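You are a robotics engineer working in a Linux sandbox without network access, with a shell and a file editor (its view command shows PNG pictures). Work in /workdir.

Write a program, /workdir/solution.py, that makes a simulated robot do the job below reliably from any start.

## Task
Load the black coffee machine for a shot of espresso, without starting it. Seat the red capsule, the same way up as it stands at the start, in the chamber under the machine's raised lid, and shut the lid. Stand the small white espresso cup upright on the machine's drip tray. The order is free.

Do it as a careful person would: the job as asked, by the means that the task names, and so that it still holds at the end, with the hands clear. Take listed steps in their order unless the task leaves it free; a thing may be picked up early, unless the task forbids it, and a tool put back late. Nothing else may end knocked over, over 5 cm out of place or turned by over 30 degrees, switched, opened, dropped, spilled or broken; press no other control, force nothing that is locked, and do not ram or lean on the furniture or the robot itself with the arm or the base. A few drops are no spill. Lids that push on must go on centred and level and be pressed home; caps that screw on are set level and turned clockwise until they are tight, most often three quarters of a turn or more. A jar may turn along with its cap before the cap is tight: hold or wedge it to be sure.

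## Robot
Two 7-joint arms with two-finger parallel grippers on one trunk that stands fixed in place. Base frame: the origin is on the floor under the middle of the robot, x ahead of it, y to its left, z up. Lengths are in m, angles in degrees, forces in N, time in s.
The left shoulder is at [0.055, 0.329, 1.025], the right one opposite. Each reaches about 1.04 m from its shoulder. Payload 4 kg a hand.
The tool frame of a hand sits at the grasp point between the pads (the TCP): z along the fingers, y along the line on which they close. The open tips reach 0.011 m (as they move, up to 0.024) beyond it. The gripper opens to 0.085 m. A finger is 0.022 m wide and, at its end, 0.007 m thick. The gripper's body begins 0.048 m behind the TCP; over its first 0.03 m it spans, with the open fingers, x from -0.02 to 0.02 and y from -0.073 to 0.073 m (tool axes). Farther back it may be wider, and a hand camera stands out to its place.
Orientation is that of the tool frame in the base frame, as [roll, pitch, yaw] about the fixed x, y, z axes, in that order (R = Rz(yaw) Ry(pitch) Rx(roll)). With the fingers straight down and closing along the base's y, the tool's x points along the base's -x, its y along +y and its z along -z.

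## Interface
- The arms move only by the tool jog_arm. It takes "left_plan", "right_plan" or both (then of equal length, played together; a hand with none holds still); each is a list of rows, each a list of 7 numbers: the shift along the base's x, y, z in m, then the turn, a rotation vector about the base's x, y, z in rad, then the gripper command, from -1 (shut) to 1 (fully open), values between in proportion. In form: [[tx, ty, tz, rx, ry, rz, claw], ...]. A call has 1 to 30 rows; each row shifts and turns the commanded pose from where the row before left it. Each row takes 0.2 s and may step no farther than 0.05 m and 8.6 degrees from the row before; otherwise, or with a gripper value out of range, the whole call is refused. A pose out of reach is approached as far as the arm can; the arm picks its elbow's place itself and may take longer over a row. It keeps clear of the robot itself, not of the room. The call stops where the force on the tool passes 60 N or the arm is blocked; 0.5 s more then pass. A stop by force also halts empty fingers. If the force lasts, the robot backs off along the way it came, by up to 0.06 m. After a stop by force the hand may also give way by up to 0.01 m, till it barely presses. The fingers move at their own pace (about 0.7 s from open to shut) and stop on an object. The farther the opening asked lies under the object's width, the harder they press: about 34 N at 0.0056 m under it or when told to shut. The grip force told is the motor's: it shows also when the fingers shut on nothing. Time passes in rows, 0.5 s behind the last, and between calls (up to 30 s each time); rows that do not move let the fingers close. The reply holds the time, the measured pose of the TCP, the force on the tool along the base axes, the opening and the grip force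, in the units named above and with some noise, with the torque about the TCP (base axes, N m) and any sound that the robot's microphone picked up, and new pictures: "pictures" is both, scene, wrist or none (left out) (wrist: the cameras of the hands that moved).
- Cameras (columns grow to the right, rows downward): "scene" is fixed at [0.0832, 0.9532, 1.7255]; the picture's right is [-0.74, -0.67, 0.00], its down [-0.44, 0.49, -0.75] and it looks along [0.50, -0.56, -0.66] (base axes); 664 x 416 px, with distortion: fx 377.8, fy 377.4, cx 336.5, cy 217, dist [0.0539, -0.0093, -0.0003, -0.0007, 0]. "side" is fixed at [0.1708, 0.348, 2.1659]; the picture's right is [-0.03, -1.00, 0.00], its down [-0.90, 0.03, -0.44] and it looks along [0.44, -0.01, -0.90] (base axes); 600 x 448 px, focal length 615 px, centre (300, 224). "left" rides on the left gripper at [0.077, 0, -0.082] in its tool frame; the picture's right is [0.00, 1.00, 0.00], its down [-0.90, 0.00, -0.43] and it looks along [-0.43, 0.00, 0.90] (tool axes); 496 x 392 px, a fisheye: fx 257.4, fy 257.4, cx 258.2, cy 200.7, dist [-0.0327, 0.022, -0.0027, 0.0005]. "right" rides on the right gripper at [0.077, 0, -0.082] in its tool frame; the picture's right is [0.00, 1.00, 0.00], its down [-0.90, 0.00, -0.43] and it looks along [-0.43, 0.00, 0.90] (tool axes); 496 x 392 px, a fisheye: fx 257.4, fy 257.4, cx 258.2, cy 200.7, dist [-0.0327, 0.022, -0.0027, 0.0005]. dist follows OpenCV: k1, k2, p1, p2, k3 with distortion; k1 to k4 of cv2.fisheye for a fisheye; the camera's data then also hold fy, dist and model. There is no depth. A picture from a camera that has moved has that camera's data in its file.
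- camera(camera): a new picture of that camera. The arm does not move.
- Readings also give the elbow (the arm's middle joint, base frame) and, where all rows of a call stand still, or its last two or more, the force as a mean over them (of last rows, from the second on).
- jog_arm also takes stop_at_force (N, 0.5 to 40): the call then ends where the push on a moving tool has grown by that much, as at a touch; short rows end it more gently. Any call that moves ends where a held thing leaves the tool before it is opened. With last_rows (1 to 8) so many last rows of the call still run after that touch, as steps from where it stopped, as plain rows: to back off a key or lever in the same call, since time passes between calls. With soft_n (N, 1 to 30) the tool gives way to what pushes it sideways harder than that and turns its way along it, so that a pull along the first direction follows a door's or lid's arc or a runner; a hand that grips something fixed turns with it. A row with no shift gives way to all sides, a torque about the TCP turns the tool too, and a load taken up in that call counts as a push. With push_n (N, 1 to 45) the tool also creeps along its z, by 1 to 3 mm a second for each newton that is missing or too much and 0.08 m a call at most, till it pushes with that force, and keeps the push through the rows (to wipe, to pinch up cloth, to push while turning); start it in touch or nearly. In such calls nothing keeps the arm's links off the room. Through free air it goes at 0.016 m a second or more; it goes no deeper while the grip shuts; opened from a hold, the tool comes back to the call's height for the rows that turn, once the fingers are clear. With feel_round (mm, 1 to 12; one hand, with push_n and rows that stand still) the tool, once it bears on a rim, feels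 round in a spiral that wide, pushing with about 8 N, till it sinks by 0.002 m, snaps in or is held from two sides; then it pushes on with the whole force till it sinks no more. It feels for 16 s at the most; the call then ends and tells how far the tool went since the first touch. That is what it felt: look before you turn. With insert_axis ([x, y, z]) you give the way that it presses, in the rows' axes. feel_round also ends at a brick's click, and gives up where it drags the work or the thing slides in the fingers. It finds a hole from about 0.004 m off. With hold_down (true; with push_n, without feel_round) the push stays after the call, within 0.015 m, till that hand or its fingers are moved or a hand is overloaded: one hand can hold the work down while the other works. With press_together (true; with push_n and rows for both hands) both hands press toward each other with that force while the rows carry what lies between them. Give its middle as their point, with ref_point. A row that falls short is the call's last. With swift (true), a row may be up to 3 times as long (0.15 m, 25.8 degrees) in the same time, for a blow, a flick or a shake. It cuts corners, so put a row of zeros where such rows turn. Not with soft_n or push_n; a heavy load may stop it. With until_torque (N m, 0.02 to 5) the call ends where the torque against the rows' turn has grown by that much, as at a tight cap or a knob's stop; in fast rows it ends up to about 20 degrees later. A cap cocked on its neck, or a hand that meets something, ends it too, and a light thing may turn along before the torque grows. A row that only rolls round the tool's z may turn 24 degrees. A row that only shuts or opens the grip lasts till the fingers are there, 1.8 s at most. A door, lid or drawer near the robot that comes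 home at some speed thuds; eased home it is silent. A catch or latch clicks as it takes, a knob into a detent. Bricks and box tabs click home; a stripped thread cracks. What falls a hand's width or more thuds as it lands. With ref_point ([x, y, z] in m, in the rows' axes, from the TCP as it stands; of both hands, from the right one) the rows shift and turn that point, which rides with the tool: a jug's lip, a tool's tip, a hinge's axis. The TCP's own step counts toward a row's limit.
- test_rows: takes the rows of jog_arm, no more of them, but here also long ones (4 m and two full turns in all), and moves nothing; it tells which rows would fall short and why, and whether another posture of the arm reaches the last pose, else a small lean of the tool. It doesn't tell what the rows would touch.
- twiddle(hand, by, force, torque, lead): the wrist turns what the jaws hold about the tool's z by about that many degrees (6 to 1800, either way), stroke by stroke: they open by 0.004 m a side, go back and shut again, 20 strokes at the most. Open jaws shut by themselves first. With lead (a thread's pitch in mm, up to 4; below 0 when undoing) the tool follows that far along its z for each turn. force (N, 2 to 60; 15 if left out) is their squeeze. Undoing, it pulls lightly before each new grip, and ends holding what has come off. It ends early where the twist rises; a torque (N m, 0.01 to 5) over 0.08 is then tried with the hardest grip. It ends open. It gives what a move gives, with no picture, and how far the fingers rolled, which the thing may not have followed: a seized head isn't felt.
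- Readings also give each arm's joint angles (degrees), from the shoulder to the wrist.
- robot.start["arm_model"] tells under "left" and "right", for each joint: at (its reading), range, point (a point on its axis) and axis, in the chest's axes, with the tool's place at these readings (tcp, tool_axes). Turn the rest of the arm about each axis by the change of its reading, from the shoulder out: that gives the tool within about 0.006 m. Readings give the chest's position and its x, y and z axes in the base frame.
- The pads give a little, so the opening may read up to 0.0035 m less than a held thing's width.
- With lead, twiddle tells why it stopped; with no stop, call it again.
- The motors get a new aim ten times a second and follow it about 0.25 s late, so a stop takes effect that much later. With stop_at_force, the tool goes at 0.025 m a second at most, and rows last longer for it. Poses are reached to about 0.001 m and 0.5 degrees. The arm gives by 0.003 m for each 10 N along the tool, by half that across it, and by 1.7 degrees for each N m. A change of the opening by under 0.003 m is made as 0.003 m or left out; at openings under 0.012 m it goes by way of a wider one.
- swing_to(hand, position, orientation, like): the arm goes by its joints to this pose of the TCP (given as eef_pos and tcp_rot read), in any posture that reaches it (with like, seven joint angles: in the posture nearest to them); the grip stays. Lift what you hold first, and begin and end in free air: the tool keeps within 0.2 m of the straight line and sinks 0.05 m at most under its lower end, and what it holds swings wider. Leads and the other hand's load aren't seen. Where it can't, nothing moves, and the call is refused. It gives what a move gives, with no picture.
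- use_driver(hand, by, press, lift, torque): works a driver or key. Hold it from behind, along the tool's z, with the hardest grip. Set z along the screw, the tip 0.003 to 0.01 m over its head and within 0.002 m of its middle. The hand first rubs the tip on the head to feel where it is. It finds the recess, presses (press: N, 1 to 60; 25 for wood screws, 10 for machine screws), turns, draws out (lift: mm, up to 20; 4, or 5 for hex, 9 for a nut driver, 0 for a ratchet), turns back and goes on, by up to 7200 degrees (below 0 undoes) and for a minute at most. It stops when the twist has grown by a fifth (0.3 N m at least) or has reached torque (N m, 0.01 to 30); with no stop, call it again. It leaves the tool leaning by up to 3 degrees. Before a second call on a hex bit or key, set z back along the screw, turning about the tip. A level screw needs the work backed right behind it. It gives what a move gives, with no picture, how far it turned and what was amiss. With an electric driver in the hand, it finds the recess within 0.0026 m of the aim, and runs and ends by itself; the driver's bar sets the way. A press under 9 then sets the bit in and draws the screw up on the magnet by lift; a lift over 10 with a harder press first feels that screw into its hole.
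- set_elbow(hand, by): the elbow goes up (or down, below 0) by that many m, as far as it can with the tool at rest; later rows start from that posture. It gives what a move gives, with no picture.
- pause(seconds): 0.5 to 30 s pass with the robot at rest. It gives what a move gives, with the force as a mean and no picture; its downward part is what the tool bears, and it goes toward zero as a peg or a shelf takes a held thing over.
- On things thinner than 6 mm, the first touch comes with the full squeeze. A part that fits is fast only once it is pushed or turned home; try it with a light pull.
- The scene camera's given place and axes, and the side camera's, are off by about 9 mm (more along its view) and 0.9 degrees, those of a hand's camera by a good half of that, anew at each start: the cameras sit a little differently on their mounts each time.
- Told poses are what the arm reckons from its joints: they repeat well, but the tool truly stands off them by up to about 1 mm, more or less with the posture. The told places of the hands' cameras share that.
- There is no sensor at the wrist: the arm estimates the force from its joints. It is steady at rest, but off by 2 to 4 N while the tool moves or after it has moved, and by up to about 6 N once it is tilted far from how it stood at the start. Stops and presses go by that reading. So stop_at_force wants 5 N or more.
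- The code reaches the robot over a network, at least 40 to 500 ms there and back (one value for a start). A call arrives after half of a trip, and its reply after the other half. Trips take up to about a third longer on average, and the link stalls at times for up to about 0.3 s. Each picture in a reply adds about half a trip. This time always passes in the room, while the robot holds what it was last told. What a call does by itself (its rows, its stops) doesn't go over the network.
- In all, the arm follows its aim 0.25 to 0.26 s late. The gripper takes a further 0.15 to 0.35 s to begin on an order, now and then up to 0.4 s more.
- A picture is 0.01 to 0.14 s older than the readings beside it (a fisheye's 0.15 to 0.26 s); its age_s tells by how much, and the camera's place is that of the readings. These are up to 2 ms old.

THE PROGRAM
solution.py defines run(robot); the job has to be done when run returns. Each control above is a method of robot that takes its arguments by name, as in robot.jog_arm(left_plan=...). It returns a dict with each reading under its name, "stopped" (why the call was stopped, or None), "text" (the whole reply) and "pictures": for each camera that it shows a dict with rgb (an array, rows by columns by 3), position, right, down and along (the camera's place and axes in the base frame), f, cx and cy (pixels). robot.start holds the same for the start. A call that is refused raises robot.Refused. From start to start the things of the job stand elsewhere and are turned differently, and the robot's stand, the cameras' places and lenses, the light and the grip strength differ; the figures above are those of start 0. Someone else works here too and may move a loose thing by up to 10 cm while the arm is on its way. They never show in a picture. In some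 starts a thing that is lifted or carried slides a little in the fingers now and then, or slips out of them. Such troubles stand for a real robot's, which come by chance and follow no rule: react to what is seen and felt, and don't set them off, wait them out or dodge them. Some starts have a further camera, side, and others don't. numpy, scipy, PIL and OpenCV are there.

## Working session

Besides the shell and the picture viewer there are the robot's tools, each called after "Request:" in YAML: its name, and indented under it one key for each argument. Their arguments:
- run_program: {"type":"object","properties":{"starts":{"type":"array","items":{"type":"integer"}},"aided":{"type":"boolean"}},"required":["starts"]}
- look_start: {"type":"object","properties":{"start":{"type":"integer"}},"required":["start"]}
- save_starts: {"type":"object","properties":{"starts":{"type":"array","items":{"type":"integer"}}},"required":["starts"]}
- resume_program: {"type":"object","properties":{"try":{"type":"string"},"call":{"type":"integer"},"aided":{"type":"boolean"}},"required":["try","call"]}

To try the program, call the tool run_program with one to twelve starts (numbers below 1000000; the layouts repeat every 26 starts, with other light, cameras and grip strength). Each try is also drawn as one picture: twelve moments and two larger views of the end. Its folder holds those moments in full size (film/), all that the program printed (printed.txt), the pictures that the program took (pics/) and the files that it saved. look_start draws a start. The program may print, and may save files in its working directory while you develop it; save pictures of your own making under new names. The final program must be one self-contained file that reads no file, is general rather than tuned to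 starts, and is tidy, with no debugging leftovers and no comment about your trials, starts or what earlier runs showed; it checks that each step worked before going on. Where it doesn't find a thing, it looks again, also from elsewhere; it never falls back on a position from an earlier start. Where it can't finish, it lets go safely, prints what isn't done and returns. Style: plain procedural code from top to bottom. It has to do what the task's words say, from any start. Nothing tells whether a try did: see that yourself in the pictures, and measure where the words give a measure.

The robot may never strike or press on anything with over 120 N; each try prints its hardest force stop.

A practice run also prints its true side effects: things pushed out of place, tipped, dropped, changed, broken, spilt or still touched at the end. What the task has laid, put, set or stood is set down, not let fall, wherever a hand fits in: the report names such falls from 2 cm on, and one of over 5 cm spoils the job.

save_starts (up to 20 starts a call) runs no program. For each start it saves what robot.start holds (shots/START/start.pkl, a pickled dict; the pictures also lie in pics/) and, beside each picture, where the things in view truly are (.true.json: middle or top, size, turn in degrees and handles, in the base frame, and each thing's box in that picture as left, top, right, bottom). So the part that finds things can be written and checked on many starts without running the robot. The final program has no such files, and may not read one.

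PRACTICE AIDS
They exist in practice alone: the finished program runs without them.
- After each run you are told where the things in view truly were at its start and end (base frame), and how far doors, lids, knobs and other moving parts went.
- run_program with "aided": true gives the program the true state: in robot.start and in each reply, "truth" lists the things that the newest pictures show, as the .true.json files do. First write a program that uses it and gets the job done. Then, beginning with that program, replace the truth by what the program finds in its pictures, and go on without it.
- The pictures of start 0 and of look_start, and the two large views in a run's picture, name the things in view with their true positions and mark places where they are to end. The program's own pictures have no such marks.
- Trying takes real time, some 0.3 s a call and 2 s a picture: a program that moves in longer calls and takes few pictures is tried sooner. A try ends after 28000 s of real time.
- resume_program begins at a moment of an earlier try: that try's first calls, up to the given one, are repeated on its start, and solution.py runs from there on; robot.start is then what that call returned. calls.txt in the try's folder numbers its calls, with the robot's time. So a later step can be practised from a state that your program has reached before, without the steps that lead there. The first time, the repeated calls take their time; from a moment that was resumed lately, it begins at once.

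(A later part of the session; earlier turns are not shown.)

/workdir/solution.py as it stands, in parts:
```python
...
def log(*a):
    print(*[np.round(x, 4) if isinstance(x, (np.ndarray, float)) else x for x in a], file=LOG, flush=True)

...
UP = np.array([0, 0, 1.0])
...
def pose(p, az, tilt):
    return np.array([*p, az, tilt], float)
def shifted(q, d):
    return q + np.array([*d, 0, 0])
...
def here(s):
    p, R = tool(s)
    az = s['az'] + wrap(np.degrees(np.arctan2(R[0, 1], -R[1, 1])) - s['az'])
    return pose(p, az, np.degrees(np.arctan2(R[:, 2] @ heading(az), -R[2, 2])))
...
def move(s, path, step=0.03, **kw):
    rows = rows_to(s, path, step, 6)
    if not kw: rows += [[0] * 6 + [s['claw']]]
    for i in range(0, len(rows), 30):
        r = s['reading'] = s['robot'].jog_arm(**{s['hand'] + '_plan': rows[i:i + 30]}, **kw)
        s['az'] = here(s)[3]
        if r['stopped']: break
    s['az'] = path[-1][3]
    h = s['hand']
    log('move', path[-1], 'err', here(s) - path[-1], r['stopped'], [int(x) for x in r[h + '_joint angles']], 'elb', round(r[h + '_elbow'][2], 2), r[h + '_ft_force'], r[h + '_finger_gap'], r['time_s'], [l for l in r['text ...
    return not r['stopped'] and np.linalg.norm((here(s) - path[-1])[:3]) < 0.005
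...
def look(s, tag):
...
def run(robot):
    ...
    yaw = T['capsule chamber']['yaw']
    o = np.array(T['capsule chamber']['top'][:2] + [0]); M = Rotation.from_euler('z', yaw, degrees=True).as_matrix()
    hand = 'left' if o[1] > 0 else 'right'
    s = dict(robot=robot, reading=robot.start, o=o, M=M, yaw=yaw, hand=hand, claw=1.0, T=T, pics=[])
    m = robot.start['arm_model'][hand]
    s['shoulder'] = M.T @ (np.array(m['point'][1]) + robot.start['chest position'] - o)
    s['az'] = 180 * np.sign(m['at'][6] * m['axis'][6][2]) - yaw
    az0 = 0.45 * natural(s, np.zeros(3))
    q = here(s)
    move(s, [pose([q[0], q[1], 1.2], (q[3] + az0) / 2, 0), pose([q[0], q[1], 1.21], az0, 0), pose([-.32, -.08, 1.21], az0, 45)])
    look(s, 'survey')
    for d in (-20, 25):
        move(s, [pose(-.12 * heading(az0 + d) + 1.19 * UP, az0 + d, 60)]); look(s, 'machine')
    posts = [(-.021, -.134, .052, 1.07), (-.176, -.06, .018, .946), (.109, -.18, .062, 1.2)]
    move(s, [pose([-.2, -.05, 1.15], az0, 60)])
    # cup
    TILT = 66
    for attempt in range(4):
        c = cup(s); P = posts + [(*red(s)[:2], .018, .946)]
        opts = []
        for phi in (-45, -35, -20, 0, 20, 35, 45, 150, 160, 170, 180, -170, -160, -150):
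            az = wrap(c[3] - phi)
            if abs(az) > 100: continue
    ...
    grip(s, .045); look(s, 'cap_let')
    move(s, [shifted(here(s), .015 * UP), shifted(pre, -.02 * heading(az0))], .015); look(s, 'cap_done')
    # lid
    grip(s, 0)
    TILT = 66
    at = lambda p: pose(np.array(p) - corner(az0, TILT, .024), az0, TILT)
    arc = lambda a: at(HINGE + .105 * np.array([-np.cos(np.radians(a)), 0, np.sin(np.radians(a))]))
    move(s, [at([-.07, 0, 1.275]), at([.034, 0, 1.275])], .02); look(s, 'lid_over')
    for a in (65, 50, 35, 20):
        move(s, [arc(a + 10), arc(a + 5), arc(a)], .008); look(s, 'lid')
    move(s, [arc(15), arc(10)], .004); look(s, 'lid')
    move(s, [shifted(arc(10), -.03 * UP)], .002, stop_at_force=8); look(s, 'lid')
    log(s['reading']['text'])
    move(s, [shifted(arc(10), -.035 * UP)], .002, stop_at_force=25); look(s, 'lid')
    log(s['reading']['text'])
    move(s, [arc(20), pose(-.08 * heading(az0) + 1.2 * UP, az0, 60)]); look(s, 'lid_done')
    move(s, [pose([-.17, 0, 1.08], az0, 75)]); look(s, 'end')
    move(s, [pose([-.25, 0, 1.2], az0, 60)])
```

```bash
cd /workdir; cat > dev/lg.sh <<'E'
#!/bin/bash
sed -E 's/ +/ /g; s/\[ /[/g; s/ \]/]/g; s/([0-9])0*e\+00/\1/g' "$@" | grep -v '^right_\|^left_\|^chest\|^time_s\|^right joints\|^left joints'
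E
chmod +x dev/lg.sh; sed -i 's/^LOG = /np.set_printoptions(suppress=True, linewidth=200)\nLOG = /' solution.py
dev/lg.sh runs/005_start4/log.txt | sed -E 's/^move \[[^]]*\] err \[[^]]*\]/mv/' | cut -c1-200 | tail -n +8; dev/lg.sh runs/005_start5/log.txt | sed -E 's/^move \[[^]]*\] err \[[^]]*\]/mv/' | cut -c1-200 | tail -n 36
```

```text
cup opt 17.3019 -35 [-0.2338 -0.1676 0.975 7. 66.] True True
mv None [45, 21, 7, 126, 116, 44, -150] elb 1.42 [0.3, 2.3, 1.2] 0.0851 22.8 []
 look cup_hover red [-0.253 0.072 0.92] 0 cup [-0.2308 -0.1672 0.92 -28.] 0 lid 62.0
mv None [44, 28, 6, 129, 124, 49, -162] elb 1.39 [-0.1, 2.0, 0.7] 0.0851 25.4 []
 look cup_at red [-0.253 0.072 0.92] 0 cup [-0.2308 -0.1672 0.92 -28.] 0 lid 62.0
grip 0 0.0592 35.8 []
 look cup_grip red [-0.253 0.072 0.92] 0 cup [-0.2298 -0.1692 0.92 -28.] 1 lid 62.0
mv None [45, 22, 7, 127, 118, 45, -152] elb 1.41 [0.0, 3.5, -3.9] 0.0592 30.7 []
 look cup_held red [-0.253 0.072 0.92] 0 cup [-0.2298 -0.1692 0.96 -28.] 2 lid 62.0
mv None [-45, 40, -53, 118, 174, 28, -141] elb 1.35 [0.7, 2.5, 0.0] 0.0592 34.7 []
 look cup_held red [-0.253 0.072 0.92] 0 cup [-1.199e-01 -2.400e-03 9.510e-01 -4.700e+01] 1 lid 62.0
mv None [-39, 51, -55, 97, 154, 20, -115] elb 1.29 [-1.8, 1.9, -0.6] 0.0592 38.0 []
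 look cup_held red [-0.253 0.072 0.92] 0 cup [-1.09e-02 -2.40e-03 9.48e-01 -4.70e+01] 1 lid 62.0
mv stopped in row 9 (left hand): the force on the tool changed by as much as was asked; the commanded pose now lies on the row's line, as far along as the tool got [-39, 53, -56, 97, 156, 22, -115] el
 look cup_down red [-0.253 0.072 0.92] 0 cup [-9.90e-03 -1.40e-03 9.36e-01 -4.70e+01] 1 lid 62.0
grip 0.078 0.0784 0.0 []
mv None [-52, 43, -66, 116, 154, 27, -119] elb 1.34 [0.2, 1.5, 0.1] 0.0784 46.5 []
 look cup_done red [-0.253 0.072 0.92] 0 cup [-1.09e-02 -1.40e-03 9.36e-01 -4.70e+01] 0 lid 62.0
grip 0.06 0.0605 0.0 []
cap opt 12.121 [-0.2583 0.072 0.9538 0. 57.] True True
mv None [-69, 31, -71, 135, 148, 29, -126] elb 1.39 [-0.6, 1.2, 0.3] 0.0605 51.7 []
 look cap_hover red [-0.253 0.072 0.92] 0 cup [-1.09e-02 -1.40e-03 9.36e-01 -4.70e+01] 0 lid 62.0
mv None [-63, 39, -66, 138, 154, 40, -127] elb 1.35 [-0.4, 0.4, 1.3] 0.0605 54.0 []
 look cap_at red [-0.253 0.072 0.92] 0 cup [-1.09e-02 -1.40e-03 9.36e-01 -4.70e+01] 0 lid 62.0
grip 0 0.0288 36.6 []
 look cap_grip red [-0.253 0.073 0.92] 0 cup [-1.09e-02 -1.40e-03 9.36e-01 -4.70e+01] 0 lid 62.0
mv None [-69, 31, -71, 135, 149, 29, -126] elb 1.39 [-0.3, 0.5, 0.2] 0.0288 58.9 []
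 look cap_held red [-0.254 0.072 0.96] 0 cup [-1.09e-02 -1.40e-03 9.36e-01 -4.70e+01] 0 lid 62.0
mv None [-33, 26, -52, 83, 56, 29, -42] elb 1.4 [-0.7, 2.0, 0.7] 0.0288 65.3 []
 look cap_pre red [-6.000e-02 1.000e-03 1.152] 1 cup [-1.09e-02 -1.40e-03 9.36e-01 -4.70e+01] 0 lid 62.0
off [0.0047 0.0005 -0.034]
mv None [-27, 34, -49, 72, 57, 32, -38] elb 1.37 [-2.0, 0.9, 0.1] 0.0288 68.2 []
 look cap_over red [0.0 -1.000e-03 1.144] 0 cup [-1.09e-02 -1.40e-03 9.36e-01 -4.70e+01] 0 lid 62.0
mv None [-26, 34, -47, 74, 58, 30, -41] elb 1.38 [-0.8, 0.5, 0.4] 0.0288 71.6 []
 look cap_in red [0. 0. 1.127] 1 cup [-1.09e-02 -1.40e-03 9.36e-01 -4.70e+01] 0 lid 62.0
grip 0.045 0.0451 0.1 []
 look cap_let red [1.00e-03 0.0 1.11] 0 cup [-1.09e-02 -1.40e-03 9.36e-01 -4.70e+01] 0 lid 61.9
mv None [-36, 23, -53, 87, 53, 27, -41] elb 1.41 [0.0, 0.9, 0.3] 0.0451 76.8 []
 look cap_done red [1.00e-03 0.0 1.11] 0 cup [-1.09e-02 -1.40e-03 9.36e-01 -4.70e+01] 0 lid 61.9
grip 0 0.0 28.9 []
mv None [-25, 33, -53, 60, 57, 36, -33] elb 1.38 [-1.5, 1.5, 1.4] 0.0 82.7 []
 look lid_over red [1.00e-03 0.0 1.11] 0 cup [-1.09e-02 -1.40e-03 9.36e-01 -4.70e+01] 0 lid 61.9
mv None [-27, 30, -49, 70, 59, 28, -41] elb 1.39 [0.1, 0.3, -1.7] 0.0 85.9 []
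 look lid red [1.00e-03 0.0 1.11] 0 cup [-1.09e-02 -1.40e-03 9.36e-01 -4.70e+01] 0 lid 54.8
mv None [-29, 26, -48, 77, 59, 24, -44] elb 1.4 [-1.0, 1.6, 0.3] 0.0 88.6 []
 look lid red [1.00e-03 0.0 1.11] 0 cup [-1.09e-02 -1.40e-03 9.36e-01 -4.70e+01] 0 lid 42.9
mv None [-30, 23, -45, 84, 65, 19, -53] elb 1.41 [0.2, 1.3, 2.3] 0.0 91.4 []
 look lid red [1.00e-03 0.0 1.11] 0 cup [-1.09e-02 -1.40e-03 9.36e-01 -4.70e+01] 0 lid 30.7
mv None [-26, 21, -38, 90, 72, 14, -62] elb 1.42 [-0.4, 0.8, 1.1] 0.0 94.1 []
 look lid red [1.00e-03 0.0 1.11] 0 cup [-1.09e-02 -1.40e-03 9.36e-01 -4.70e+01] 0 lid 16.8
mv None [-24, 20, -33, 92, 77, 11, -69] elb 1.42 [-0.5, 2.0, 0.9] 0.0 96.9 []
 look lid red [1.00e-03 0.0 1.11] 0 cup [-1.09e-02 -1.40e-03 9.36e-01 -4.70e+01] 0 lid 2.6
mv stopped in row 10 (left hand): the force on the tool changed by as much as was asked; the commanded pose now lies on the row's line, as far along as the tool got [-19, 20, -26, 95, 95, 8, -89] elb 
 look lid red [1.00e-03 0.0 1.11] 0 cup [-1.09e-02 -1.40e-03 9.36e-01 -4.70e+01] 0 lid 2.5
stopped in row 10 (left hand): the force on the tool changed by as much as was asked; the commanded pose now lies on the row's line, as far along as the tool got
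mv None [-23, 21, -32, 96, 112, 12, -104] elb 1.42 [-2.5, 5.1, 25.7] 0.0 104.3 []
 look lid red [1.00e-03 0.0 1.11] 0 cup [-1.09e-02 -1.40e-03 9.36e-01 -4.70e+01] 0 lid 1.8
mv None [-34, 23, -49, 87, 54, 25, -43] elb 1.41 [3.5, 1.5, 4.5] 0.0 107.2 []
 look lid_done red [1.00e-03 0.0 1.11] 0 cup [-1.09e-02 -1.40e-03 9.36e-01 -4.70e+01] 0 lid 2.4
mv None [13, 17, 16, 131, 6, -43, -8] elb 1.43 [0.0, 2.9, 1.0] 0.0 111.4 []
 look end red [1.00e-03 0.0 1.11] 0 cup [-1.09e-02 -1.40e-03 9.36e-01 -4.70e+01] 0 lid 2.6
mv None [-3, -8, -3, 114, -3, 13, 3] elb 1.44 [-1.6, 1.5, 0.5] 0.0 114.2 []
 look cap_held red [-0.2489 0.0424 0.959] 1 cup [-1.03e-02 -1.00e-04 9.36e-01 5.20e+01] 0 lid 62.0
mv None [41, 33, 45, 69, 11, 37, -41] elb 1.38 [2.1, 0.5, 0.8] 0.0283 66.7 []
 look cap_pre red [-0.0566 -0.0212 1.149] 0 cup [-1.03e-02 -1.00e-04 9.36e-01 5.20e+01] 0 lid 62.0
off [0.0044 0.0017 -0.0371]
mv None [30, 39, 39, 57, 6, 39, -36] elb 1.35 [2.0, 1.8, 1.2] 0.0283 69.6 []
 look cap_over red [0.0014 0. 1.144] 0 cup [-1.03e-02 -1.00e-04 9.36e-01 5.20e+01] 0 lid 62.0
mv None [31, 39, 40, 60, 6, 36, -38] elb 1.35 [2.4, 1.3, 2.0] 0.0283 73.2 []
 look cap_in red [0. 0. 1.124] 0 cup [-1.03e-02 -1.00e-04 9.36e-01 5.20e+01] 0 lid 62.0
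grip 0.045 0.0452 0.1 []
 look cap_let red [2.10e-03 -7.00e-04 1.11] 0 cup [-1.03e-02 -1.00e-04 9.36e-01 5.20e+01] 0 lid 61.9
mv None [45, 31, 47, 72, 13, 36, -44] elb 1.38 [2.0, 1.3, 2.1] 0.0452 78.5 []
 look cap_done red [2.10e-03 -7.00e-04 1.11] 0 cup [-1.03e-02 -1.00e-04 9.36e-01 5.20e+01] 0 lid 61.9
grip 0 0.0 27.3 []
mv None [28, 37, 41, 47, 7, 42, -34] elb 1.36 [0.8, 3.3, 1.7] 0.0 84.4 []
 look lid_over red [2.10e-03 -7.00e-04 1.11] 0 cup [-1.03e-02 -1.00e-04 9.36e-01 5.20e+01] 0 lid 61.9
mv None [34, 36, 45, 57, 10, 35, -39] elb 1.36 [1.4, 1.7, 1.6] 0.0 87.5 []
 look lid red [2.10e-03 -7.00e-04 1.11] 0 cup [-1.03e-02 -1.00e-04 9.36e-01 5.20e+01] 0 lid 54.4
mv None [39, 35, 47, 62, 13, 33, -42] elb 1.36 [1.8, 0.8, 0.7] 0.0 90.3 []
 look lid red [2.10e-03 -7.00e-04 1.11] 0 cup [-1.03e-02 -1.00e-04 9.36e-01 5.20e+01] 0 lid 42.9
mv None [43, 35, 50, 67, 14, 31, -46] elb 1.37 [1.6, 1.5, 1.9] 0.0 92.9 []
 look lid red [2.10e-03 -7.00e-04 1.11] 0 cup [-1.03e-02 -1.00e-04 9.36e-01 5.20e+01] 0 lid 30.6
mv None [47, 36, 54, 73, 16, 26, -50] elb 1.36 [1.6, 0.8, 1.2] 0.0 95.6 []
 look lid red [2.10e-03 -7.00e-04 1.11] 0 cup [-1.03e-02 -1.00e-04 9.36e-01 5.20e+01] 0 lid 17.1
mv None [49, 37, 55, 75, 16, 24, -52] elb 1.36 [1.2, 1.2, 1.6] 0.0 98.4 []
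 look lid red [2.10e-03 -7.00e-04 1.11] 0 cup [-1.03e-02 -1.00e-04 9.36e-01 5.20e+01] 0 lid 2.6
mv stopped in row 9 (right hand): the force on the tool changed by as much as was asked; the commanded pose now lies on the row's line, as far along as the tool got [50, 37, 56, 77, 16, 22, -53] elb 1
 look lid red [2.10e-03 -7.00e-04 1.11] 0 cup [-1.03e-02 -1.00e-04 9.36e-01 5.20e+01] 0 lid 2.5
stopped in row 9 (right hand): the force on the tool changed by as much as was asked; the commanded pose now lies on the row's line, as far along as the tool got
mv None [51, 39, 59, 79, 16, 20, -55] elb 1.35 [-5.4, 1.5, 26.7] 0.0 105.7 ['heard: click']
 look lid red [2.10e-03 -7.00e-04 1.11] 0 cup [-1.03e-02 -1.00e-04 9.36e-01 5.20e+01] 0 lid -0.0
heard: click
mv None [45, 32, 48, 73, 14, 34, -45] elb 1.38 [1.6, 1.1, 1.5] 0.0 108.0 []
 look lid_done red [2.10e-03 -7.00e-04 1.11] 0 cup [-1.03e-02 -1.00e-04 9.36e-01 5.20e+01] 0 lid -0.0
mv None [75, 58, 79, 98, 15, 7, -77] elb 1.24 [1.5, 0.8, 2.1] 0.0 110.5 []
 look end red [2.10e-03 -7.00e-04 1.11] 0 cup [-1.03e-02 -1.00e-04 9.36e-01 5.20e+01] 0 lid -0.0
mv None [76, 34, 67, 77, 16, 45, -58] elb 1.37 [1.7, 0.7, 0.8] 0.0 113.0 []
```

```bash
cd /workdir; python3 - <<'E'
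s=open('solution.py').read()
a=s.index("    log(s['reading']['text'])\n    move(s, [shifted(arc(10), -.035")
b=s.index("    move(s, [arc(20), pose(")
s=s[:a]+"""    q = here(s)
    for i in range(12):
        r = s['reading'] = robot.jog_arm(**{hand + '_plan': [[0, 0, -.0015, 0, 0, 0, -1]] * 2 + [[0] * 6 + [-1]] * 2})
        log('press', here(s) - q, r[hand + '_ft_force'], r.get('heard'), r['stopped'])
        if 'click' in r['text'] or r[hand + '_ft_force'][2] > 50: break
    look(s, 'lid')
"""+s[b:]
s=s.replace("    for a in (65, 50, 35, 20):\n        move(s, [arc(a + 10), arc(a + 5), arc(a)], .008); look(s, 'lid')\n    move(s, [arc(15), arc(10)], .004); look(s, 'lid')\n    move(s, [shifted(arc(10), -.03 * UP)], .002, stop_at_force=8); look(s, 'lid')","    move(s, [arc(a) for a in range(75, 9, -5)], .008)\n    move(s, [shifted(arc(10), -.03 * UP)], .002, stop_at_force=8)")
s=s.replace("r['stopped'], [int","str(r['stopped'])[:40], [int")
open('solution.py','w').write(s)
E
```

```text
(no output)
```

Request:
run_program:
  starts: [1,3,7,8,10,12,15,24]
  aided: true

```text
start 1: the program ran to its end; ended at 108 s after 64 calls; force stops 0; side effects: none; picture: runs/006_start1/film.png
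truly, at the start (base frame, m): coffee capsule middle [0.8, -0.276, 0.933], turned -109.0 degrees; capsule chamber top [0.849, -0.453, 1.11], turned -45.0 degrees; capsule lid middle [0.874, -0.478, 1.195], turned to 62.0 degrees (shut 0.0, open 80.0); espresso cup middle [0.571, -0.556, 0.949], turned -52.0 degrees; coffee machine drip tray top [0.843, -0.447, 0.936], turned -45.0 degrees; coffee capsule middle [0.682, -0.371, 0.933], turned -45.0 degrees; hob power key middle [0.374, -0.65, 0.926], slid to -0.0 (shut 0.0, open 0.002); oven mode dial middle [0.374, -0.565, 0.82], turned to 0.0 degrees (shut 0.0, open 270.0); hob minus key middle [0.346, -0.678, 0.926], slid to -0.0 (shut 0.0, open 0.002); hob plus key middle [0.317, -0.706, 0.926], slid to -0.0 (shut 0.0, open 0.002); used capsule pot middle [0.739, -0.534, 0.995], turned -45.0 degrees
truly, at the end (base frame, m): coffee capsule middle [0.847, -0.455, 1.123], turned -125.0 degrees; capsule chamber top [0.849, -0.453, 1.11], turned -45.0 degrees; capsule lid middle [0.853, -0.457, 1.147], turned to -0.0 degrees (shut 0.0, open 80.0); espresso cup middle [0.84, -0.462, 0.965], turned -93.0 degrees; coffee machine drip tray top [0.843, -0.447, 0.936], turned -45.0 degrees; coffee capsule middle [0.682, -0.371, 0.933], turned -45.0 degrees; microwave power dial middle [0.981, -0.236, 1.114], turned to 180.0 degrees (shut 0.0, open 180.0); used capsule pot middle [0.739, -0.534, 0.995], turned -45.0 degrees; coffee key middle [0.919, -0.523, 1.136], slid to -0.0 (shut 0.0, open 0.002); microwave timer dial middle [0.981, -0.236, 1.017], turned to -0.0 degrees (shut 0.0, open 300.0); capsule coffee machine middle [0.928, -0.532, 1.03], turned -135.0 degrees; kitchen roll middle [0.799, -0.658, 1.04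], turned -45.0 degrees
truly, parts that move: capsule lid turns from 0 (shut) to 80 (open) degrees: 62 at the start, -0 to 62 on the way, -0 at the end; hob power key slides from 0 (shut) to 2 (open) mm: -0 at the start, -0 to -0 on the way, -0 at the end; oven mode dial turns from 0 (shut) to 270 (open) degrees: 0 at the start, 0 to 0 on the way, 0 at the end; hob minus key slides from 0 (shut) to 2 (open) mm: -0 at the start, -0 to -0 on the way, -0 at the end; hob plus key slides from 0 (shut) to 2 (open) mm: -0 at the start, -0 to -0 on the way, -0 at the end; microwave power dial turns from 0 (shut) to 180 (open) degrees: 180 at the start, 180 to 180 on the way, 180 at the end; coffee key slides from 0 (shut) to 2 (open) mm: -0 at the start, -0 to -0 on the way, -0 at the end; microwave timer dial turns from 0 (shut) to 300 (open) degrees: -0 at the start, -0 to -0 on the way, -0 at the end

start 3: the program ran to its end; ended at 118 s after 81 calls; force stops 0; side effects: coffee capsule on the floor; picture: runs/006_start3/film.png
truly, at the start (base frame, m): coffee capsule middle [0.665, 0.53, 0.933], turned 61.0 degrees; capsule chamber top [0.821, 0.43, 1.11], turned 0.0 degrees; capsule lid middle [0.857, 0.43, 1.195], turned to 62.0 degrees (shut 0.0, open 80.0); espresso cup middle [0.614, 0.179, 0.949], turned 158.0 degrees; coffee machine drip tray top [0.812, 0.43, 0.936], turned 0.0 degrees; hob four zone key middle [0.624, -0.305, 0.926], slid to -0.0 (shut 0.0, open 0.002); hob three zone key middle [0.624, -0.265, 0.926], slid to -0.0 (shut 0.0, open 0.002); hob two zone key middle [0.624, -0.225, 0.926], slid to -0.0 (shut 0.0, open 0.002); hob one zone key middle [0.624, -0.185, 0.926], slid to -0.0 (shut 0.0, open 0.002);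 oven temperature dial middle [0.564, -0.325, 0.82], turned to 0.0 degrees (shut 0.0, open 260.0); hob plus key middle [0.624, -0.125, 0.926], slid to -0.0 (shut 0.0, open 0.002); hob minus key middle [0.624, -0.085, 0.926], slid to -0.0 (shut 0.0, open 0.002); tap spout middle [0.279, 1.067, 1.192], turned to 0.0 degrees (shut 0.0, open 60.0); hob power key middle [0.624, -0.045, 0.926], slid to -0.0 (shut 0.0, open 0.002)
truly, at the end (base frame, m): coffee capsule middle [-0.484, 0.581, 0.013], turned 132.0 degrees; capsule chamber top [0.821, 0.43, 1.11], turned 0.0 degrees; capsule lid middle [0.827, 0.43, 1.147], turned to -0.0 degrees (shut 0.0, open 80.0); espresso cup middle [0.796, 0.433, 0.965], turned 170.0 degrees; coffee machine drip tray top [0.812, 0.43, 0.936], turned 0.0 degrees; coffee capsule middle [0.645, 0.37, 0.933], turned 0.0 degrees; microwave power dial middle [0.76, 0.676, 1.114], turned to 180.0 degrees (shut 0.0, open 180.0); hob four zone key middle [0.624, -0.305, 0.926], slid to -0.0 (shut 0.0, open 0.002); hob three zone key middle [0.624, -0.265, 0.926], slid to -0.0 (shut 0.0, open 0.002); hob two zone key middle [0.624, -0.225, 0.926], slid to -0.0 (shut 0.0, open 0.002); used capsule pot middle [0.8, 0.295, 0.995], turned 0.0 degrees; coffee key middle [0.92, 0.43, 1.136], slid to -0.0 (shut 0.0, open 0.002); hob one zone key middle [0.624, -0.185, 0.926], slid to -0.0 (shut 0.0, open 0.002); microwave timer dial middle [0.76, 0.676, 1.017], turned to -0.0 degrees (shut 0.0, open 300.0); oven temperature dial middle [0.564, -0.325, 0.82], turned to 0.0 degrees (shut 0.0, open 260.0); hob plus key middle [0.624, -0.125, 0.926], slid to -0.0 (shut 0.0, open 0.002)
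truly, parts that move: capsule lid turns from 0 (shut) to 80 (open) degrees: 62 at the start, -0 to 62 on the way, -0 at the end; hob four zone key slides from 0 (shut) to 2 (open) mm: -0 at the start, -0 to -0 on the way, -0 at the end; hob three zone key slides from 0 (shut) to 2 (open) mm: -0 at the start, -0 to -0 on the way, -0 at the end; hob two zone key slides from 0 (shut) to 2 (open) mm: -0 at the start, -0 to -0 on the way, -0 at the end; hob one zone key slides from 0 (shut) to 2 (open) mm: -0 at the start, -0 to -0 on the way, -0 at the end; oven temperature dial turns from 0 (shut) to 260 (open) degrees: 0 at the start, 0 to 0 on the way, 0 at the end; hob plus key slides from 0 (shut) to 2 (open) mm: -0 at the start, -0 to -0 on the way, -0 at the end; hob minus key slides from 0 (shut) to 2 (open) mm: -0 at the start, -0 to -0 on the way, -0 at the end

start 7: the program ran to its end; ended at 107 s after 69 calls; force stops 0; side effects: none; picture: runs/006_start7/film.png
truly, at the start (base frame, m): coffee capsule middle [0.587, 0.555, 0.933], turned -133.0 degrees; capsule chamber top [0.821, 0.43, 1.11], turned 0.0 degrees; capsule lid middle [0.857, 0.43, 1.195], turned to 62.0 degrees (shut 0.0, open 80.0); espresso cup middle [0.646, 0.287, 0.949], turned 1.0 degrees; coffee machine drip tray top [0.812, 0.43, 0.936], turned 0.0 degrees; hob four zone key middle [0.624, -0.305, 0.926], slid to -0.0 (shut 0.0, open 0.002); hob three zone key middle [0.624, -0.265, 0.926], slid to -0.0 (shut 0.0, open 0.002); hob two zone key middle [0.624, -0.225, 0.926], slid to -0.0 (shut 0.0, open 0.002); hob one zone key middle [0.624, -0.185, 0.926], slid to -0.0 (shut 0.0, open 0.002); oven temperature dial middle [0.564, -0.325, 0.82],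 turned to 0.0 degrees (shut 0.0, open 260.0); hob plus key middle [0.624, -0.125, 0.926], slid to -0.0 (shut 0.0, open 0.002); hob minus key middle [0.624, -0.085, 0.926], slid to -0.0 (shut 0.0, open 0.002); tap spout middle [0.279, 1.067, 1.192], turned to 0.0 degrees (shut 0.0, open 60.0); hob power key middle [0.624, -0.045, 0.926], slid to -0.0 (shut 0.0, open 0.002)
truly, at the end (base frame, m): coffee capsule middle [0.818, 0.432, 1.123], turned -136.0 degrees; capsule chamber top [0.821, 0.43, 1.11], turned 0.0 degrees; capsule lid middle [0.827, 0.43, 1.147], turned to -0.0 degrees (shut 0.0, open 80.0); espresso cup middle [0.805, 0.431, 0.965], turned 0.0 degrees; coffee machine drip tray top [0.812, 0.43, 0.936], turned 0.0 degrees; coffee capsule middle [0.645, 0.37, 0.933], turned 0.0 degrees; microwave power dial middle [0.76, 0.676, 1.114], turned to 180.0 degrees (shut 0.0, open 180.0); hob four zone key middle [0.624, -0.305, 0.926], slid to -0.0 (shut 0.0, open 0.002); hob three zone key middle [0.624, -0.265, 0.926], slid to -0.0 (shut 0.0, open 0.002); hob two zone key middle [0.624, -0.225, 0.926], slid to -0.0 (shut 0.0, open 0.002); used capsule pot middle [0.8, 0.295, 0.995], turned 0.0 degrees; coffee key middle [0.92, 0.43, 1.136], slid to -0.0 (shut 0.0, open 0.002); hob one zone key middle [0.624, -0.185, 0.926], slid to -0.0 (shut 0.0, open 0.002); microwave timer dial middle [0.76, 0.676, 1.017], turned to -0.0 degrees (shut 0.0, open 300.0); oven temperature dial middle [0.564, -0.325, 0.82], turned to 0.0 degrees (shut 0.0, open 260.0); hob plus key middle [0.624, -0.125, 0.926], slid to -0.0 (shut 0.0, open 0.002)
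truly, parts that move: capsule lid turns from 0 (shut) to 80 (open) degrees: 62 at the start, -0 to 62 on the way, -0 at the end; hob four zone key slides from 0 (shut) to 2 (open) mm: -0 at the start, -0 to -0 on the way, -0 at the end; hob three zone key slides from 0 (shut) to 2 (open) mm: -0 at the start, -0 to -0 on the way, -0 at the end; hob two zone key slides from 0 (shut) to 2 (open) mm: -0 at the start, -0 to -0 on the way, -0 at the end; hob one zone key slides from 0 (shut) to 2 (open) mm: -0 at the start, -0 to -0 on the way, -0 at the end; oven temperature dial turns from 0 (shut) to 260 (open) degrees: 0 at the start, 0 to 0 on the way, 0 at the end; hob plus key slides from 0 (shut) to 2 (open) mm: -0 at the start, -0 to -0 on the way, -0 at the end; hob minus key slides from 0 (shut) to 2 (open) mm: -0 at the start, -0 to -0 on the way, -0 at the end

start 8: the program ran to its end; ended at 94 s after 67 calls; force stops 0; side effects: none; picture: runs/006_start8/film.png
truly, at the start (base frame, m): coffee capsule middle [0.77, -0.172, 0.933], turned -51.0 degrees; capsule chamber top [0.849, -0.312, 1.11], turned -45.0 degrees; capsule lid middle [0.874, -0.337, 1.195], turned to 62.0 degrees (shut 0.0, open 80.0); espresso cup middle [0.544, -0.36, 0.949], turned 112.0 degrees; coffee machine drip tray top [0.843, -0.305, 0.936], turned -45.0 degrees; hob power key middle [0.374, -0.508, 0.926], slid to -0.0 (shut 0.0, open 0.002); hob minus key middle [0.346, -0.537, 0.926], slid to -0.0 (shut 0.0, open 0.002); hob plus key middle [0.317, -0.565, 0.926], slid to -0.0 (shut 0.0, open 0.002); oven mode dial middle [0.374, -0.423, 0.82], turned to 0.0 degrees (shut 0.0, open 270.0); hob one zone key middle [0.275, -0.607, 0.926],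 slid to -0.0 (shut 0.0, open 0.002); coffee capsule middle [0.682, -0.23, 0.933], turned -45.0 degrees; hob two zone key middle [0.247, -0.636, 0.926], slid to -0.0 (shut 0.0, open 0.002); used capsule pot middle [0.739, -0.392, 0.995], turned -45.0 degrees; hob three zone key middle [0.218, -0.664, 0.926], slid to -0.0 (shut 0.0, open 0.002); hob four zone key middle [0.19, -0.692, 0.926], slid to -0.0 (shut 0.0, open 0.002)
truly, at the end (base frame, m): coffee capsule middle [0.847, -0.313, 1.123], turned -62.0 degrees; capsule chamber top [0.849, -0.312, 1.11], turned -45.0 degrees; capsule lid middle [0.854, -0.316, 1.147], turned to -0.0 degrees (shut 0.0, open 80.0); espresso cup middle [0.837, -0.29, 0.965], turned 108.0 degrees; coffee machine drip tray top [0.843, -0.305, 0.936], turned -45.0 degrees; coffee capsule middle [0.682, -0.23, 0.933], turned -45.0 degrees; microwave power dial middle [0.981, -0.095, 1.114], turned to 180.0 degrees (shut 0.0, open 180.0); used capsule pot middle [0.739, -0.392, 0.995], turned -45.0 degrees; coffee key middle [0.919, -0.382, 1.136], slid to -0.0 (shut 0.0, open 0.002); microwave timer dial middle [0.981, -0.095, 1.017], turned to -0.0 degrees (shut 0.0, open 300.0); capsule coffee machine middle [0.928, -0.391, 1.03], turned -135.0 degrees; kitchen roll middle [0.799, -0.516, 1.04], turned -45.0 degrees
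truly, parts that move: capsule lid turns from 0 (shut) to 80 (open) degrees: 62 at the start, -0 to 62 on the way, -0 at the end; hob power key slides from 0 (shut) to 2 (open) mm: -0 at the start, -0 to -0 on the way, -0 at the end; hob minus key slides from 0 (shut) to 2 (open) mm: -0 at the start, -0 to -0 on the way, -0 at the end; hob plus key slides from 0 (shut) to 2 (open) mm: -0 at the start, -0 to -0 on the way, -0 at the end; oven mode dial turns from 0 (shut) to 270 (open) degrees: 0 at the start, 0 to 0 on the way, 0 at the end; hob one zone key slides from 0 (shut) to 2 (open) mm: -0 at the start, -0 to -0 on the way, -0 at the end; hob two zone key slides from 0 (shut) to 2 (open) mm: -0 at the start, -0 to -0 on the way, -0 at the end; hob three zone key slides from 0 (shut) to 2 (open) mm: -0 at the start, -0 to -0 on the way, -0 at the end

start 10: the program ran to its end; ended at 98 s after 65 calls; force stops 0; side effects: none; picture: runs/006_start10/film.png
truly, at the start (base frame, m): coffee capsule middle [0.595, 0.429, 0.933], turned 99.0 degrees; capsule chamber top [0.821, 0.28, 1.11], turned 0.0 degrees; capsule lid middle [0.857, 0.28, 1.195], turned to 62.0 degrees (shut 0.0, open 80.0); espresso cup middle [0.68, 0.325, 0.949], turned 168.0 degrees; coffee machine drip tray top [0.812, 0.28, 0.936], turned 0.0 degrees; tap spout middle [0.279, 0.917, 1.192], turned to 0.0 degrees (shut 0.0, open 60.0); hob one zone key middle [0.624, -0.335, 0.926], slid to -0.0 (shut 0.0, open 0.002); hob two zone key middle [0.624, -0.375, 0.926], slid to -0.0 (shut 0.0, open 0.002); hob plus key middle [0.624, -0.275, 0.926], slid to -0.0 (shut 0.0, open 0.002); hob three zone key middle [0.624, -0.415, 0.926], slid to -0.0 (shut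 0.0, open 0.002); hob minus key middle [0.624, -0.235, 0.926], slid to -0.0 (shut 0.0, open 0.002); hob four zone key middle [0.624, -0.455, 0.926], slid to -0.0 (shut 0.0, open 0.002); hob power key middle [0.624, -0.195, 0.926], slid to -0.0 (shut 0.0, open 0.002); hot tap middle [0.216, 0.995, 0.993], turned to 0.0 degrees (shut 0.0, open 85.0); oven temperature dial middle [0.564, -0.475, 0.82], turned to 0.0 degrees (shut 0.0, open 260.0); cold tap middle [0.343, 0.995, 0.993], turned to 0.0 degrees (shut 0.0, open 85.0)
truly, at the end (base frame, m): coffee capsule middle [0.821, 0.279, 1.123], turned 81.0 degrees; capsule chamber top [0.821, 0.28, 1.11], turned 0.0 degrees; capsule lid middle [0.827, 0.28, 1.147], turned to -0.0 degrees (shut 0.0, open 80.0); espresso cup middle [0.796, 0.284, 0.965], turned 171.0 degrees; coffee machine drip tray top [0.812, 0.28, 0.936], turned 0.0 degrees; coffee capsule middle [0.645, 0.22, 0.933], turned 0.0 degrees; microwave power dial middle [0.76, 0.526, 1.114], turned to 180.0 degrees (shut 0.0, open 180.0); hob one zone key middle [0.624, -0.335, 0.926], slid to -0.0 (shut 0.0, open 0.002); hob two zone key middle [0.624, -0.375, 0.926], slid to -0.0 (shut 0.0, open 0.002); hob plus key middle [0.624, -0.275, 0.926], slid to -0.0 (shut 0.0, open 0.002); hob three zone key middle [0.624, -0.415, 0.926], slid to -0.0 (shut 0.0, open 0.002); hob minus key middle [0.624, -0.235, 0.926], slid to -0.0 (shut 0.0, open 0.002); used capsule pot middle [0.8, 0.145, 0.995], turned 0.0 degrees; hob four zone key middle [0.624, -0.455, 0.926], slid to -0.0 (shut 0.0, open 0.002); hob power key middle [0.624, -0.195, 0.926], slid to -0.0 (shut 0.0, open 0.002); coffee key middle [0.92, 0.28, 1.136], slid to -0.0 (shut 0.0, open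 0.002)
truly, parts that move: capsule lid turns from 0 (shut) to 80 (open) degrees: 62 at the start, -0 to 62 on the way, -0 at the end; tap spout turns from 0 (shut) to 60 (open) degrees: 0 at the start, 0 to 0 on the way, 0 at the end; hob one zone key slides from 0 (shut) to 2 (open) mm: -0 at the start, -0 to -0 on the way, -0 at the end; hob two zone key slides from 0 (shut) to 2 (open) mm: -0 at the start, -0 to -0 on the way, -0 at the end; hob plus key slides from 0 (shut) to 2 (open) mm: -0 at the start, -0 to -0 on the way, -0 at the end; hob three zone key slides from 0 (shut) to 2 (open) mm: -0 at the start, -0 to -0 on the way, -0 at the end; hob minus key slides from 0 (shut) to 2 (open) mm: -0 at the start, -0 to -0 on the way, -0 at the end; hob four zone key slides from 0 (shut) to 2 (open) mm: -0 at the start, -0 to -0 on the way, -0 at the end

start 12: the program ran to its end; ended at 102 s after 70 calls; force stops 0; side effects: none; picture: runs/006_start12/film.png
truly, at the start (base frame, m): coffee capsule middle [0.654, 0.446, 0.933], turned 111.0 degrees; capsule chamber top [0.821, 0.28, 1.11], turned 0.0 degrees; capsule lid middle [0.857, 0.28, 1.195], turned to 62.0 degrees (shut 0.0, open 80.0); espresso cup middle [0.683, 0.123, 0.949], turned 118.0 degrees; coffee machine drip tray top [0.812, 0.28, 0.936], turned 0.0 degrees; hob one zone key middle [0.624, -0.335, 0.926], slid to -0.0 (shut 0.0, open 0.002); hob two zone key middle [0.624, -0.375, 0.926], slid to -0.0 (shut 0.0, open 0.002); hob plus key middle [0.624, -0.275, 0.926], slid to -0.0 (shut 0.0, open 0.002); hob three zone key middle [0.624, -0.415, 0.926], slid to -0.0 (shut 0.0, open 0.002); hob minus key middle [0.624, -0.235, 0.926], slid to -0.0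 (shut 0.0, open 0.002); hob four zone key middle [0.624, -0.455, 0.926], slid to -0.0 (shut 0.0, open 0.002); hob power key middle [0.624, -0.195, 0.926], slid to -0.0 (shut 0.0, open 0.002); coffee capsule middle [0.645, 0.22, 0.933], turned 0.0 degrees; oven temperature dial middle [0.564, -0.475, 0.82], turned to 0.0 degrees (shut 0.0, open 260.0); oven mode dial middle [0.564, -0.135, 0.82], turned to 0.0 degrees (shut 0.0, open 270.0); microwave power dial middle [0.76, 0.526, 1.114], turned to 180.0 degrees (shut 0.0, open 180.0)
truly, at the end (base frame, m): coffee capsule middle [0.819, 0.281, 1.123], turned 98.0 degrees; capsule chamber top [0.821, 0.28, 1.11], turned 0.0 degrees; capsule lid middle [0.827, 0.28, 1.147], turned to -0.0 degrees (shut 0.0, open 80.0); espresso cup middle [0.798, 0.289, 0.965], turned 151.0 degrees; coffee machine drip tray top [0.812, 0.28, 0.936], turned 0.0 degrees; coffee capsule middle [0.645, 0.22, 0.933], turned 0.0 degrees; hob one zone key middle [0.624, -0.335, 0.926], slid to -0.0 (shut 0.0, open 0.002); microwave power dial middle [0.76, 0.526, 1.114], turned to 180.0 degrees (shut 0.0, open 180.0); hob two zone key middle [0.624, -0.375, 0.926], slid to -0.0 (shut 0.0, open 0.002); hob plus key middle [0.624, -0.275, 0.926], slid to -0.0 (shut 0.0, open 0.002); hob three zone key middle [0.624, -0.415, 0.926], slid to -0.0 (shut 0.0, open 0.002); hob minus key middle [0.624, -0.235, 0.926], slid to -0.0 (shut 0.0, open 0.002); used capsule pot middle [0.8, 0.145, 0.995], turned 0.0 degrees; hob four zone key middle [0.624, -0.455, 0.926], slid to -0.0 (shut 0.0, open 0.002); hob power key middle [0.624, -0.195, 0.926], slid to -0.0 (shut 0.0, open 0.002); coffee key middle [0.92, 0.28, 1.136], slid to -0.0 (shut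 0.0, open 0.002)
truly, parts that move: capsule lid turns from 0 (shut) to 80 (open) degrees: 62 at the start, -0 to 62 on the way, -0 at the end; hob one zone key slides from 0 (shut) to 2 (open) mm: -0 at the start, -0 to -0 on the way, -0 at the end; hob two zone key slides from 0 (shut) to 2 (open) mm: -0 at the start, -0 to -0 on the way, -0 at the end; hob plus key slides from 0 (shut) to 2 (open) mm: -0 at the start, -0 to -0 on the way, -0 at the end; hob three zone key slides from 0 (shut) to 2 (open) mm: -0 at the start, -0 to -0 on the way, -0 at the end; hob minus key slides from 0 (shut) to 2 (open) mm: -0 at the start, -0 to -0 on the way, -0 at the end; hob four zone key slides from 0 (shut) to 2 (open) mm: -0 at the start, -0 to -0 on the way, -0 at the end; hob power key slides from 0 (shut) to 2 (open) mm: -0 at the start, -0 to -0 on the way, -0 at the end

start 15: the program ran to its end; ended at 137 s after 71 calls; force stops 0; side effects: none; picture: runs/006_start15/film.png
truly, at the start (base frame, m): coffee capsule middle [0.675, -0.204, 0.933], turned -114.0 degrees; capsule chamber top [0.779, -0.383, 1.11], turned -45.0 degrees; capsule lid middle [0.804, -0.408, 1.195], turned to 62.0 degrees (shut 0.0, open 80.0); espresso cup middle [0.528, -0.515, 0.949], turned -74.0 degrees; coffee machine drip tray top [0.772, -0.376, 0.936], turned -45.0 degrees; coffee capsule middle [0.612, -0.301, 0.933], turned -45.0 degrees; hob power key middle [0.303, -0.579, 0.926], slid to -0.0 (shut 0.0, open 0.002); used capsule pot middle [0.668, -0.463, 0.995], turned -45.0 degrees; hob minus key middle [0.275, -0.607, 0.926], slid to -0.0 (shut 0.0, open 0.002); oven mode dial middle [0.303, -0.494, 0.82], turned to 0.0 degrees (shut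 0.0, open 270.0); hob plus key middle [0.247, -0.636, 0.926], slid to -0.0 (shut 0.0, open 0.002); hob one zone key middle [0.204, -0.678, 0.926], slid to -0.0 (shut 0.0, open 0.002); kitchen roll middle [0.728, -0.587, 1.04], turned -45.0 degrees
truly, at the end (base frame, m): coffee capsule middle [0.779, -0.379, 1.123], turned -124.0 degrees; capsule chamber top [0.778, -0.382, 1.11], turned -45.0 degrees; capsule lid middle [0.783, -0.387, 1.147], turned to -0.0 degrees (shut 0.0, open 80.0); espresso cup middle [0.77, -0.389, 0.965], turned -88.0 degrees; coffee machine drip tray top [0.772, -0.376, 0.936], turned -45.0 degrees; coffee capsule middle [0.612, -0.301, 0.933], turned -45.0 degrees; microwave power dial middle [0.91, -0.165, 1.114], turned to 180.0 degrees (shut 0.0, open 180.0); used capsule pot middle [0.668, -0.463, 0.995], turned -45.0 degrees; coffee key middle [0.848, -0.452, 1.136], slid to -0.0 (shut 0.0, open 0.002); microwave timer dial middle [0.91, -0.165, 1.017], turned to -0.0 degrees (shut 0.0, open 300.0); capsule coffee machine middle [0.857, -0.461, 1.03], turned -135.0 degrees; kitchen roll middle [0.728, -0.587, 1.04], turned -45.0 degrees
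truly, parts that move: capsule lid turns from 0 (shut) to 80 (open) degrees: 62 at the start, -0 to 62 on the way, -0 at the end; hob power key slides from 0 (shut) to 2 (open) mm: -0 at the start, -0 to -0 on the way, -0 at the end; hob minus key slides from 0 (shut) to 2 (open) mm: -0 at the start, -0 to -0 on the way, -0 at the end; oven mode dial turns from 0 (shut) to 270 (open) degrees: 0 at the start, 0 to 0 on the way, 0 at the end; hob plus key slides from 0 (shut) to 2 (open) mm: -0 at the start, -0 to -0 on the way, -0 at the end; hob one zone key slides from 0 (shut) to 2 (open) mm: -0 at the start, -0 to -0 on the way, -0 at the end; microwave power dial turns from 0 (shut) to 180 (open) degrees: 180 at the start, 180 to 180 on the way, 180 at the end; coffee key slides from 0 (shut) to 2 (open) mm: -0 at the start, -0 to -0 on the way, -0 at the end

start 24: the program ran to its end; ended at 110 s after 66 calls; force stops 0; side effects: none; picture: runs/006_start24/film.png
truly, at the start (base frame, m): coffee capsule middle [0.727, 0.521, 0.933], turned -70.0 degrees; capsule chamber top [0.821, 0.38, 1.11], turned 0.0 degrees; capsule lid middle [0.857, 0.38, 1.195], turned to 62.0 degrees (shut 0.0, open 80.0); espresso cup middle [0.741, 0.096, 0.949], turned -9.0 degrees; coffee machine drip tray top [0.812, 0.38, 0.936], turned 0.0 degrees; hob four zone key middle [0.624, -0.355, 0.926], slid to -0.0 (shut 0.0, open 0.002); hob three zone key middle [0.624, -0.315, 0.926], slid to -0.0 (shut 0.0, open 0.002); hob two zone key middle [0.624, -0.275, 0.926], slid to -0.0 (shut 0.0, open 0.002); coffee capsule middle [0.645, 0.32, 0.933], turned 0.0 degrees; hob one zone key middle [0.624, -0.235, 0.926], slid to -0.0 (shut 0.0, open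 0.002); hob plus key middle [0.624, -0.175, 0.926], slid to -0.0 (shut 0.0, open 0.002); oven temperature dial middle [0.564, -0.375, 0.82], turned to 0.0 degrees (shut 0.0, open 260.0); hob minus key middle [0.624, -0.135, 0.926], slid to -0.0 (shut 0.0, open 0.002); hob power key middle [0.624, -0.095, 0.926], slid to -0.0 (shut 0.0, open 0.002)
truly, at the end (base frame, m): coffee capsule middle [0.818, 0.379, 1.123], turned -81.0 degrees; capsule chamber top [0.821, 0.38, 1.11], turned 0.0 degrees; capsule lid middle [0.827, 0.38, 1.147], turned to -0.0 degrees (shut 0.0, open 80.0); espresso cup middle [0.807, 0.379, 0.965], turned 1.0 degrees; coffee machine drip tray top [0.812, 0.38, 0.936], turned 0.0 degrees; coffee capsule middle [0.645, 0.32, 0.933], turned 0.0 degrees; microwave power dial middle [0.76, 0.626, 1.114], turned to 180.0 degrees (shut 0.0, open 180.0); hob four zone key middle [0.624, -0.355, 0.926], slid to -0.0 (shut 0.0, open 0.002); hob three zone key middle [0.624, -0.315, 0.926], slid to -0.0 (shut 0.0, open 0.002); hob two zone key middle [0.624, -0.275, 0.926], slid to -0.0 (shut 0.0, open 0.002); hob one zone key middle [0.624, -0.235, 0.926], slid to -0.0 (shut 0.0, open 0.002); used capsule pot middle [0.8, 0.245, 0.995], turned 0.0 degrees; coffee key middle [0.92, 0.38, 1.136], slid to -0.0 (shut 0.0, open 0.002); microwave timer dial middle [0.76, 0.626, 1.017], turned to -0.0 degrees (shut 0.0, open 300.0); hob plus key middle [0.624, -0.175, 0.926], slid to -0.0 (shut 0.0, open 0.002); oven temperature dial middle [0.564, -0.375, 0.82], turned to 0.0 degrees (shut 0.0, open 260.0)
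truly, parts that move: capsule lid turns from 0 (shut) to 80 (open) degrees: 62 at the start, -0 to 62 on the way, -0 at the end; hob four zone key slides from 0 (shut) to 2 (open) mm: -0 at the start, -0 to -0 on the way, -0 at the end; hob three zone key slides from 0 (shut) to 2 (open) mm: -0 at the start, -0 to -0 on the way, -0 at the end; hob two zone key slides from 0 (shut) to 2 (open) mm: -0 at the start, -0 to -0 on the way, -0 at the end; hob one zone key slides from 0 (shut) to 2 (open) mm: -0 at the start, -0 to -0 on the way, -0 at the end; hob plus key slides from 0 (shut) to 2 (open) mm: -0 at the start, -0 to -0 on the way, -0 at the end; oven temperature dial turns from 0 (shut) to 260 (open) degrees: 0 at the start, 0 to 0 on the way, 0 at the end; hob minus key slides from 0 (shut) to 2 (open) mm: -0 at the start, -0 to -0 on the way, -0 at the end
```

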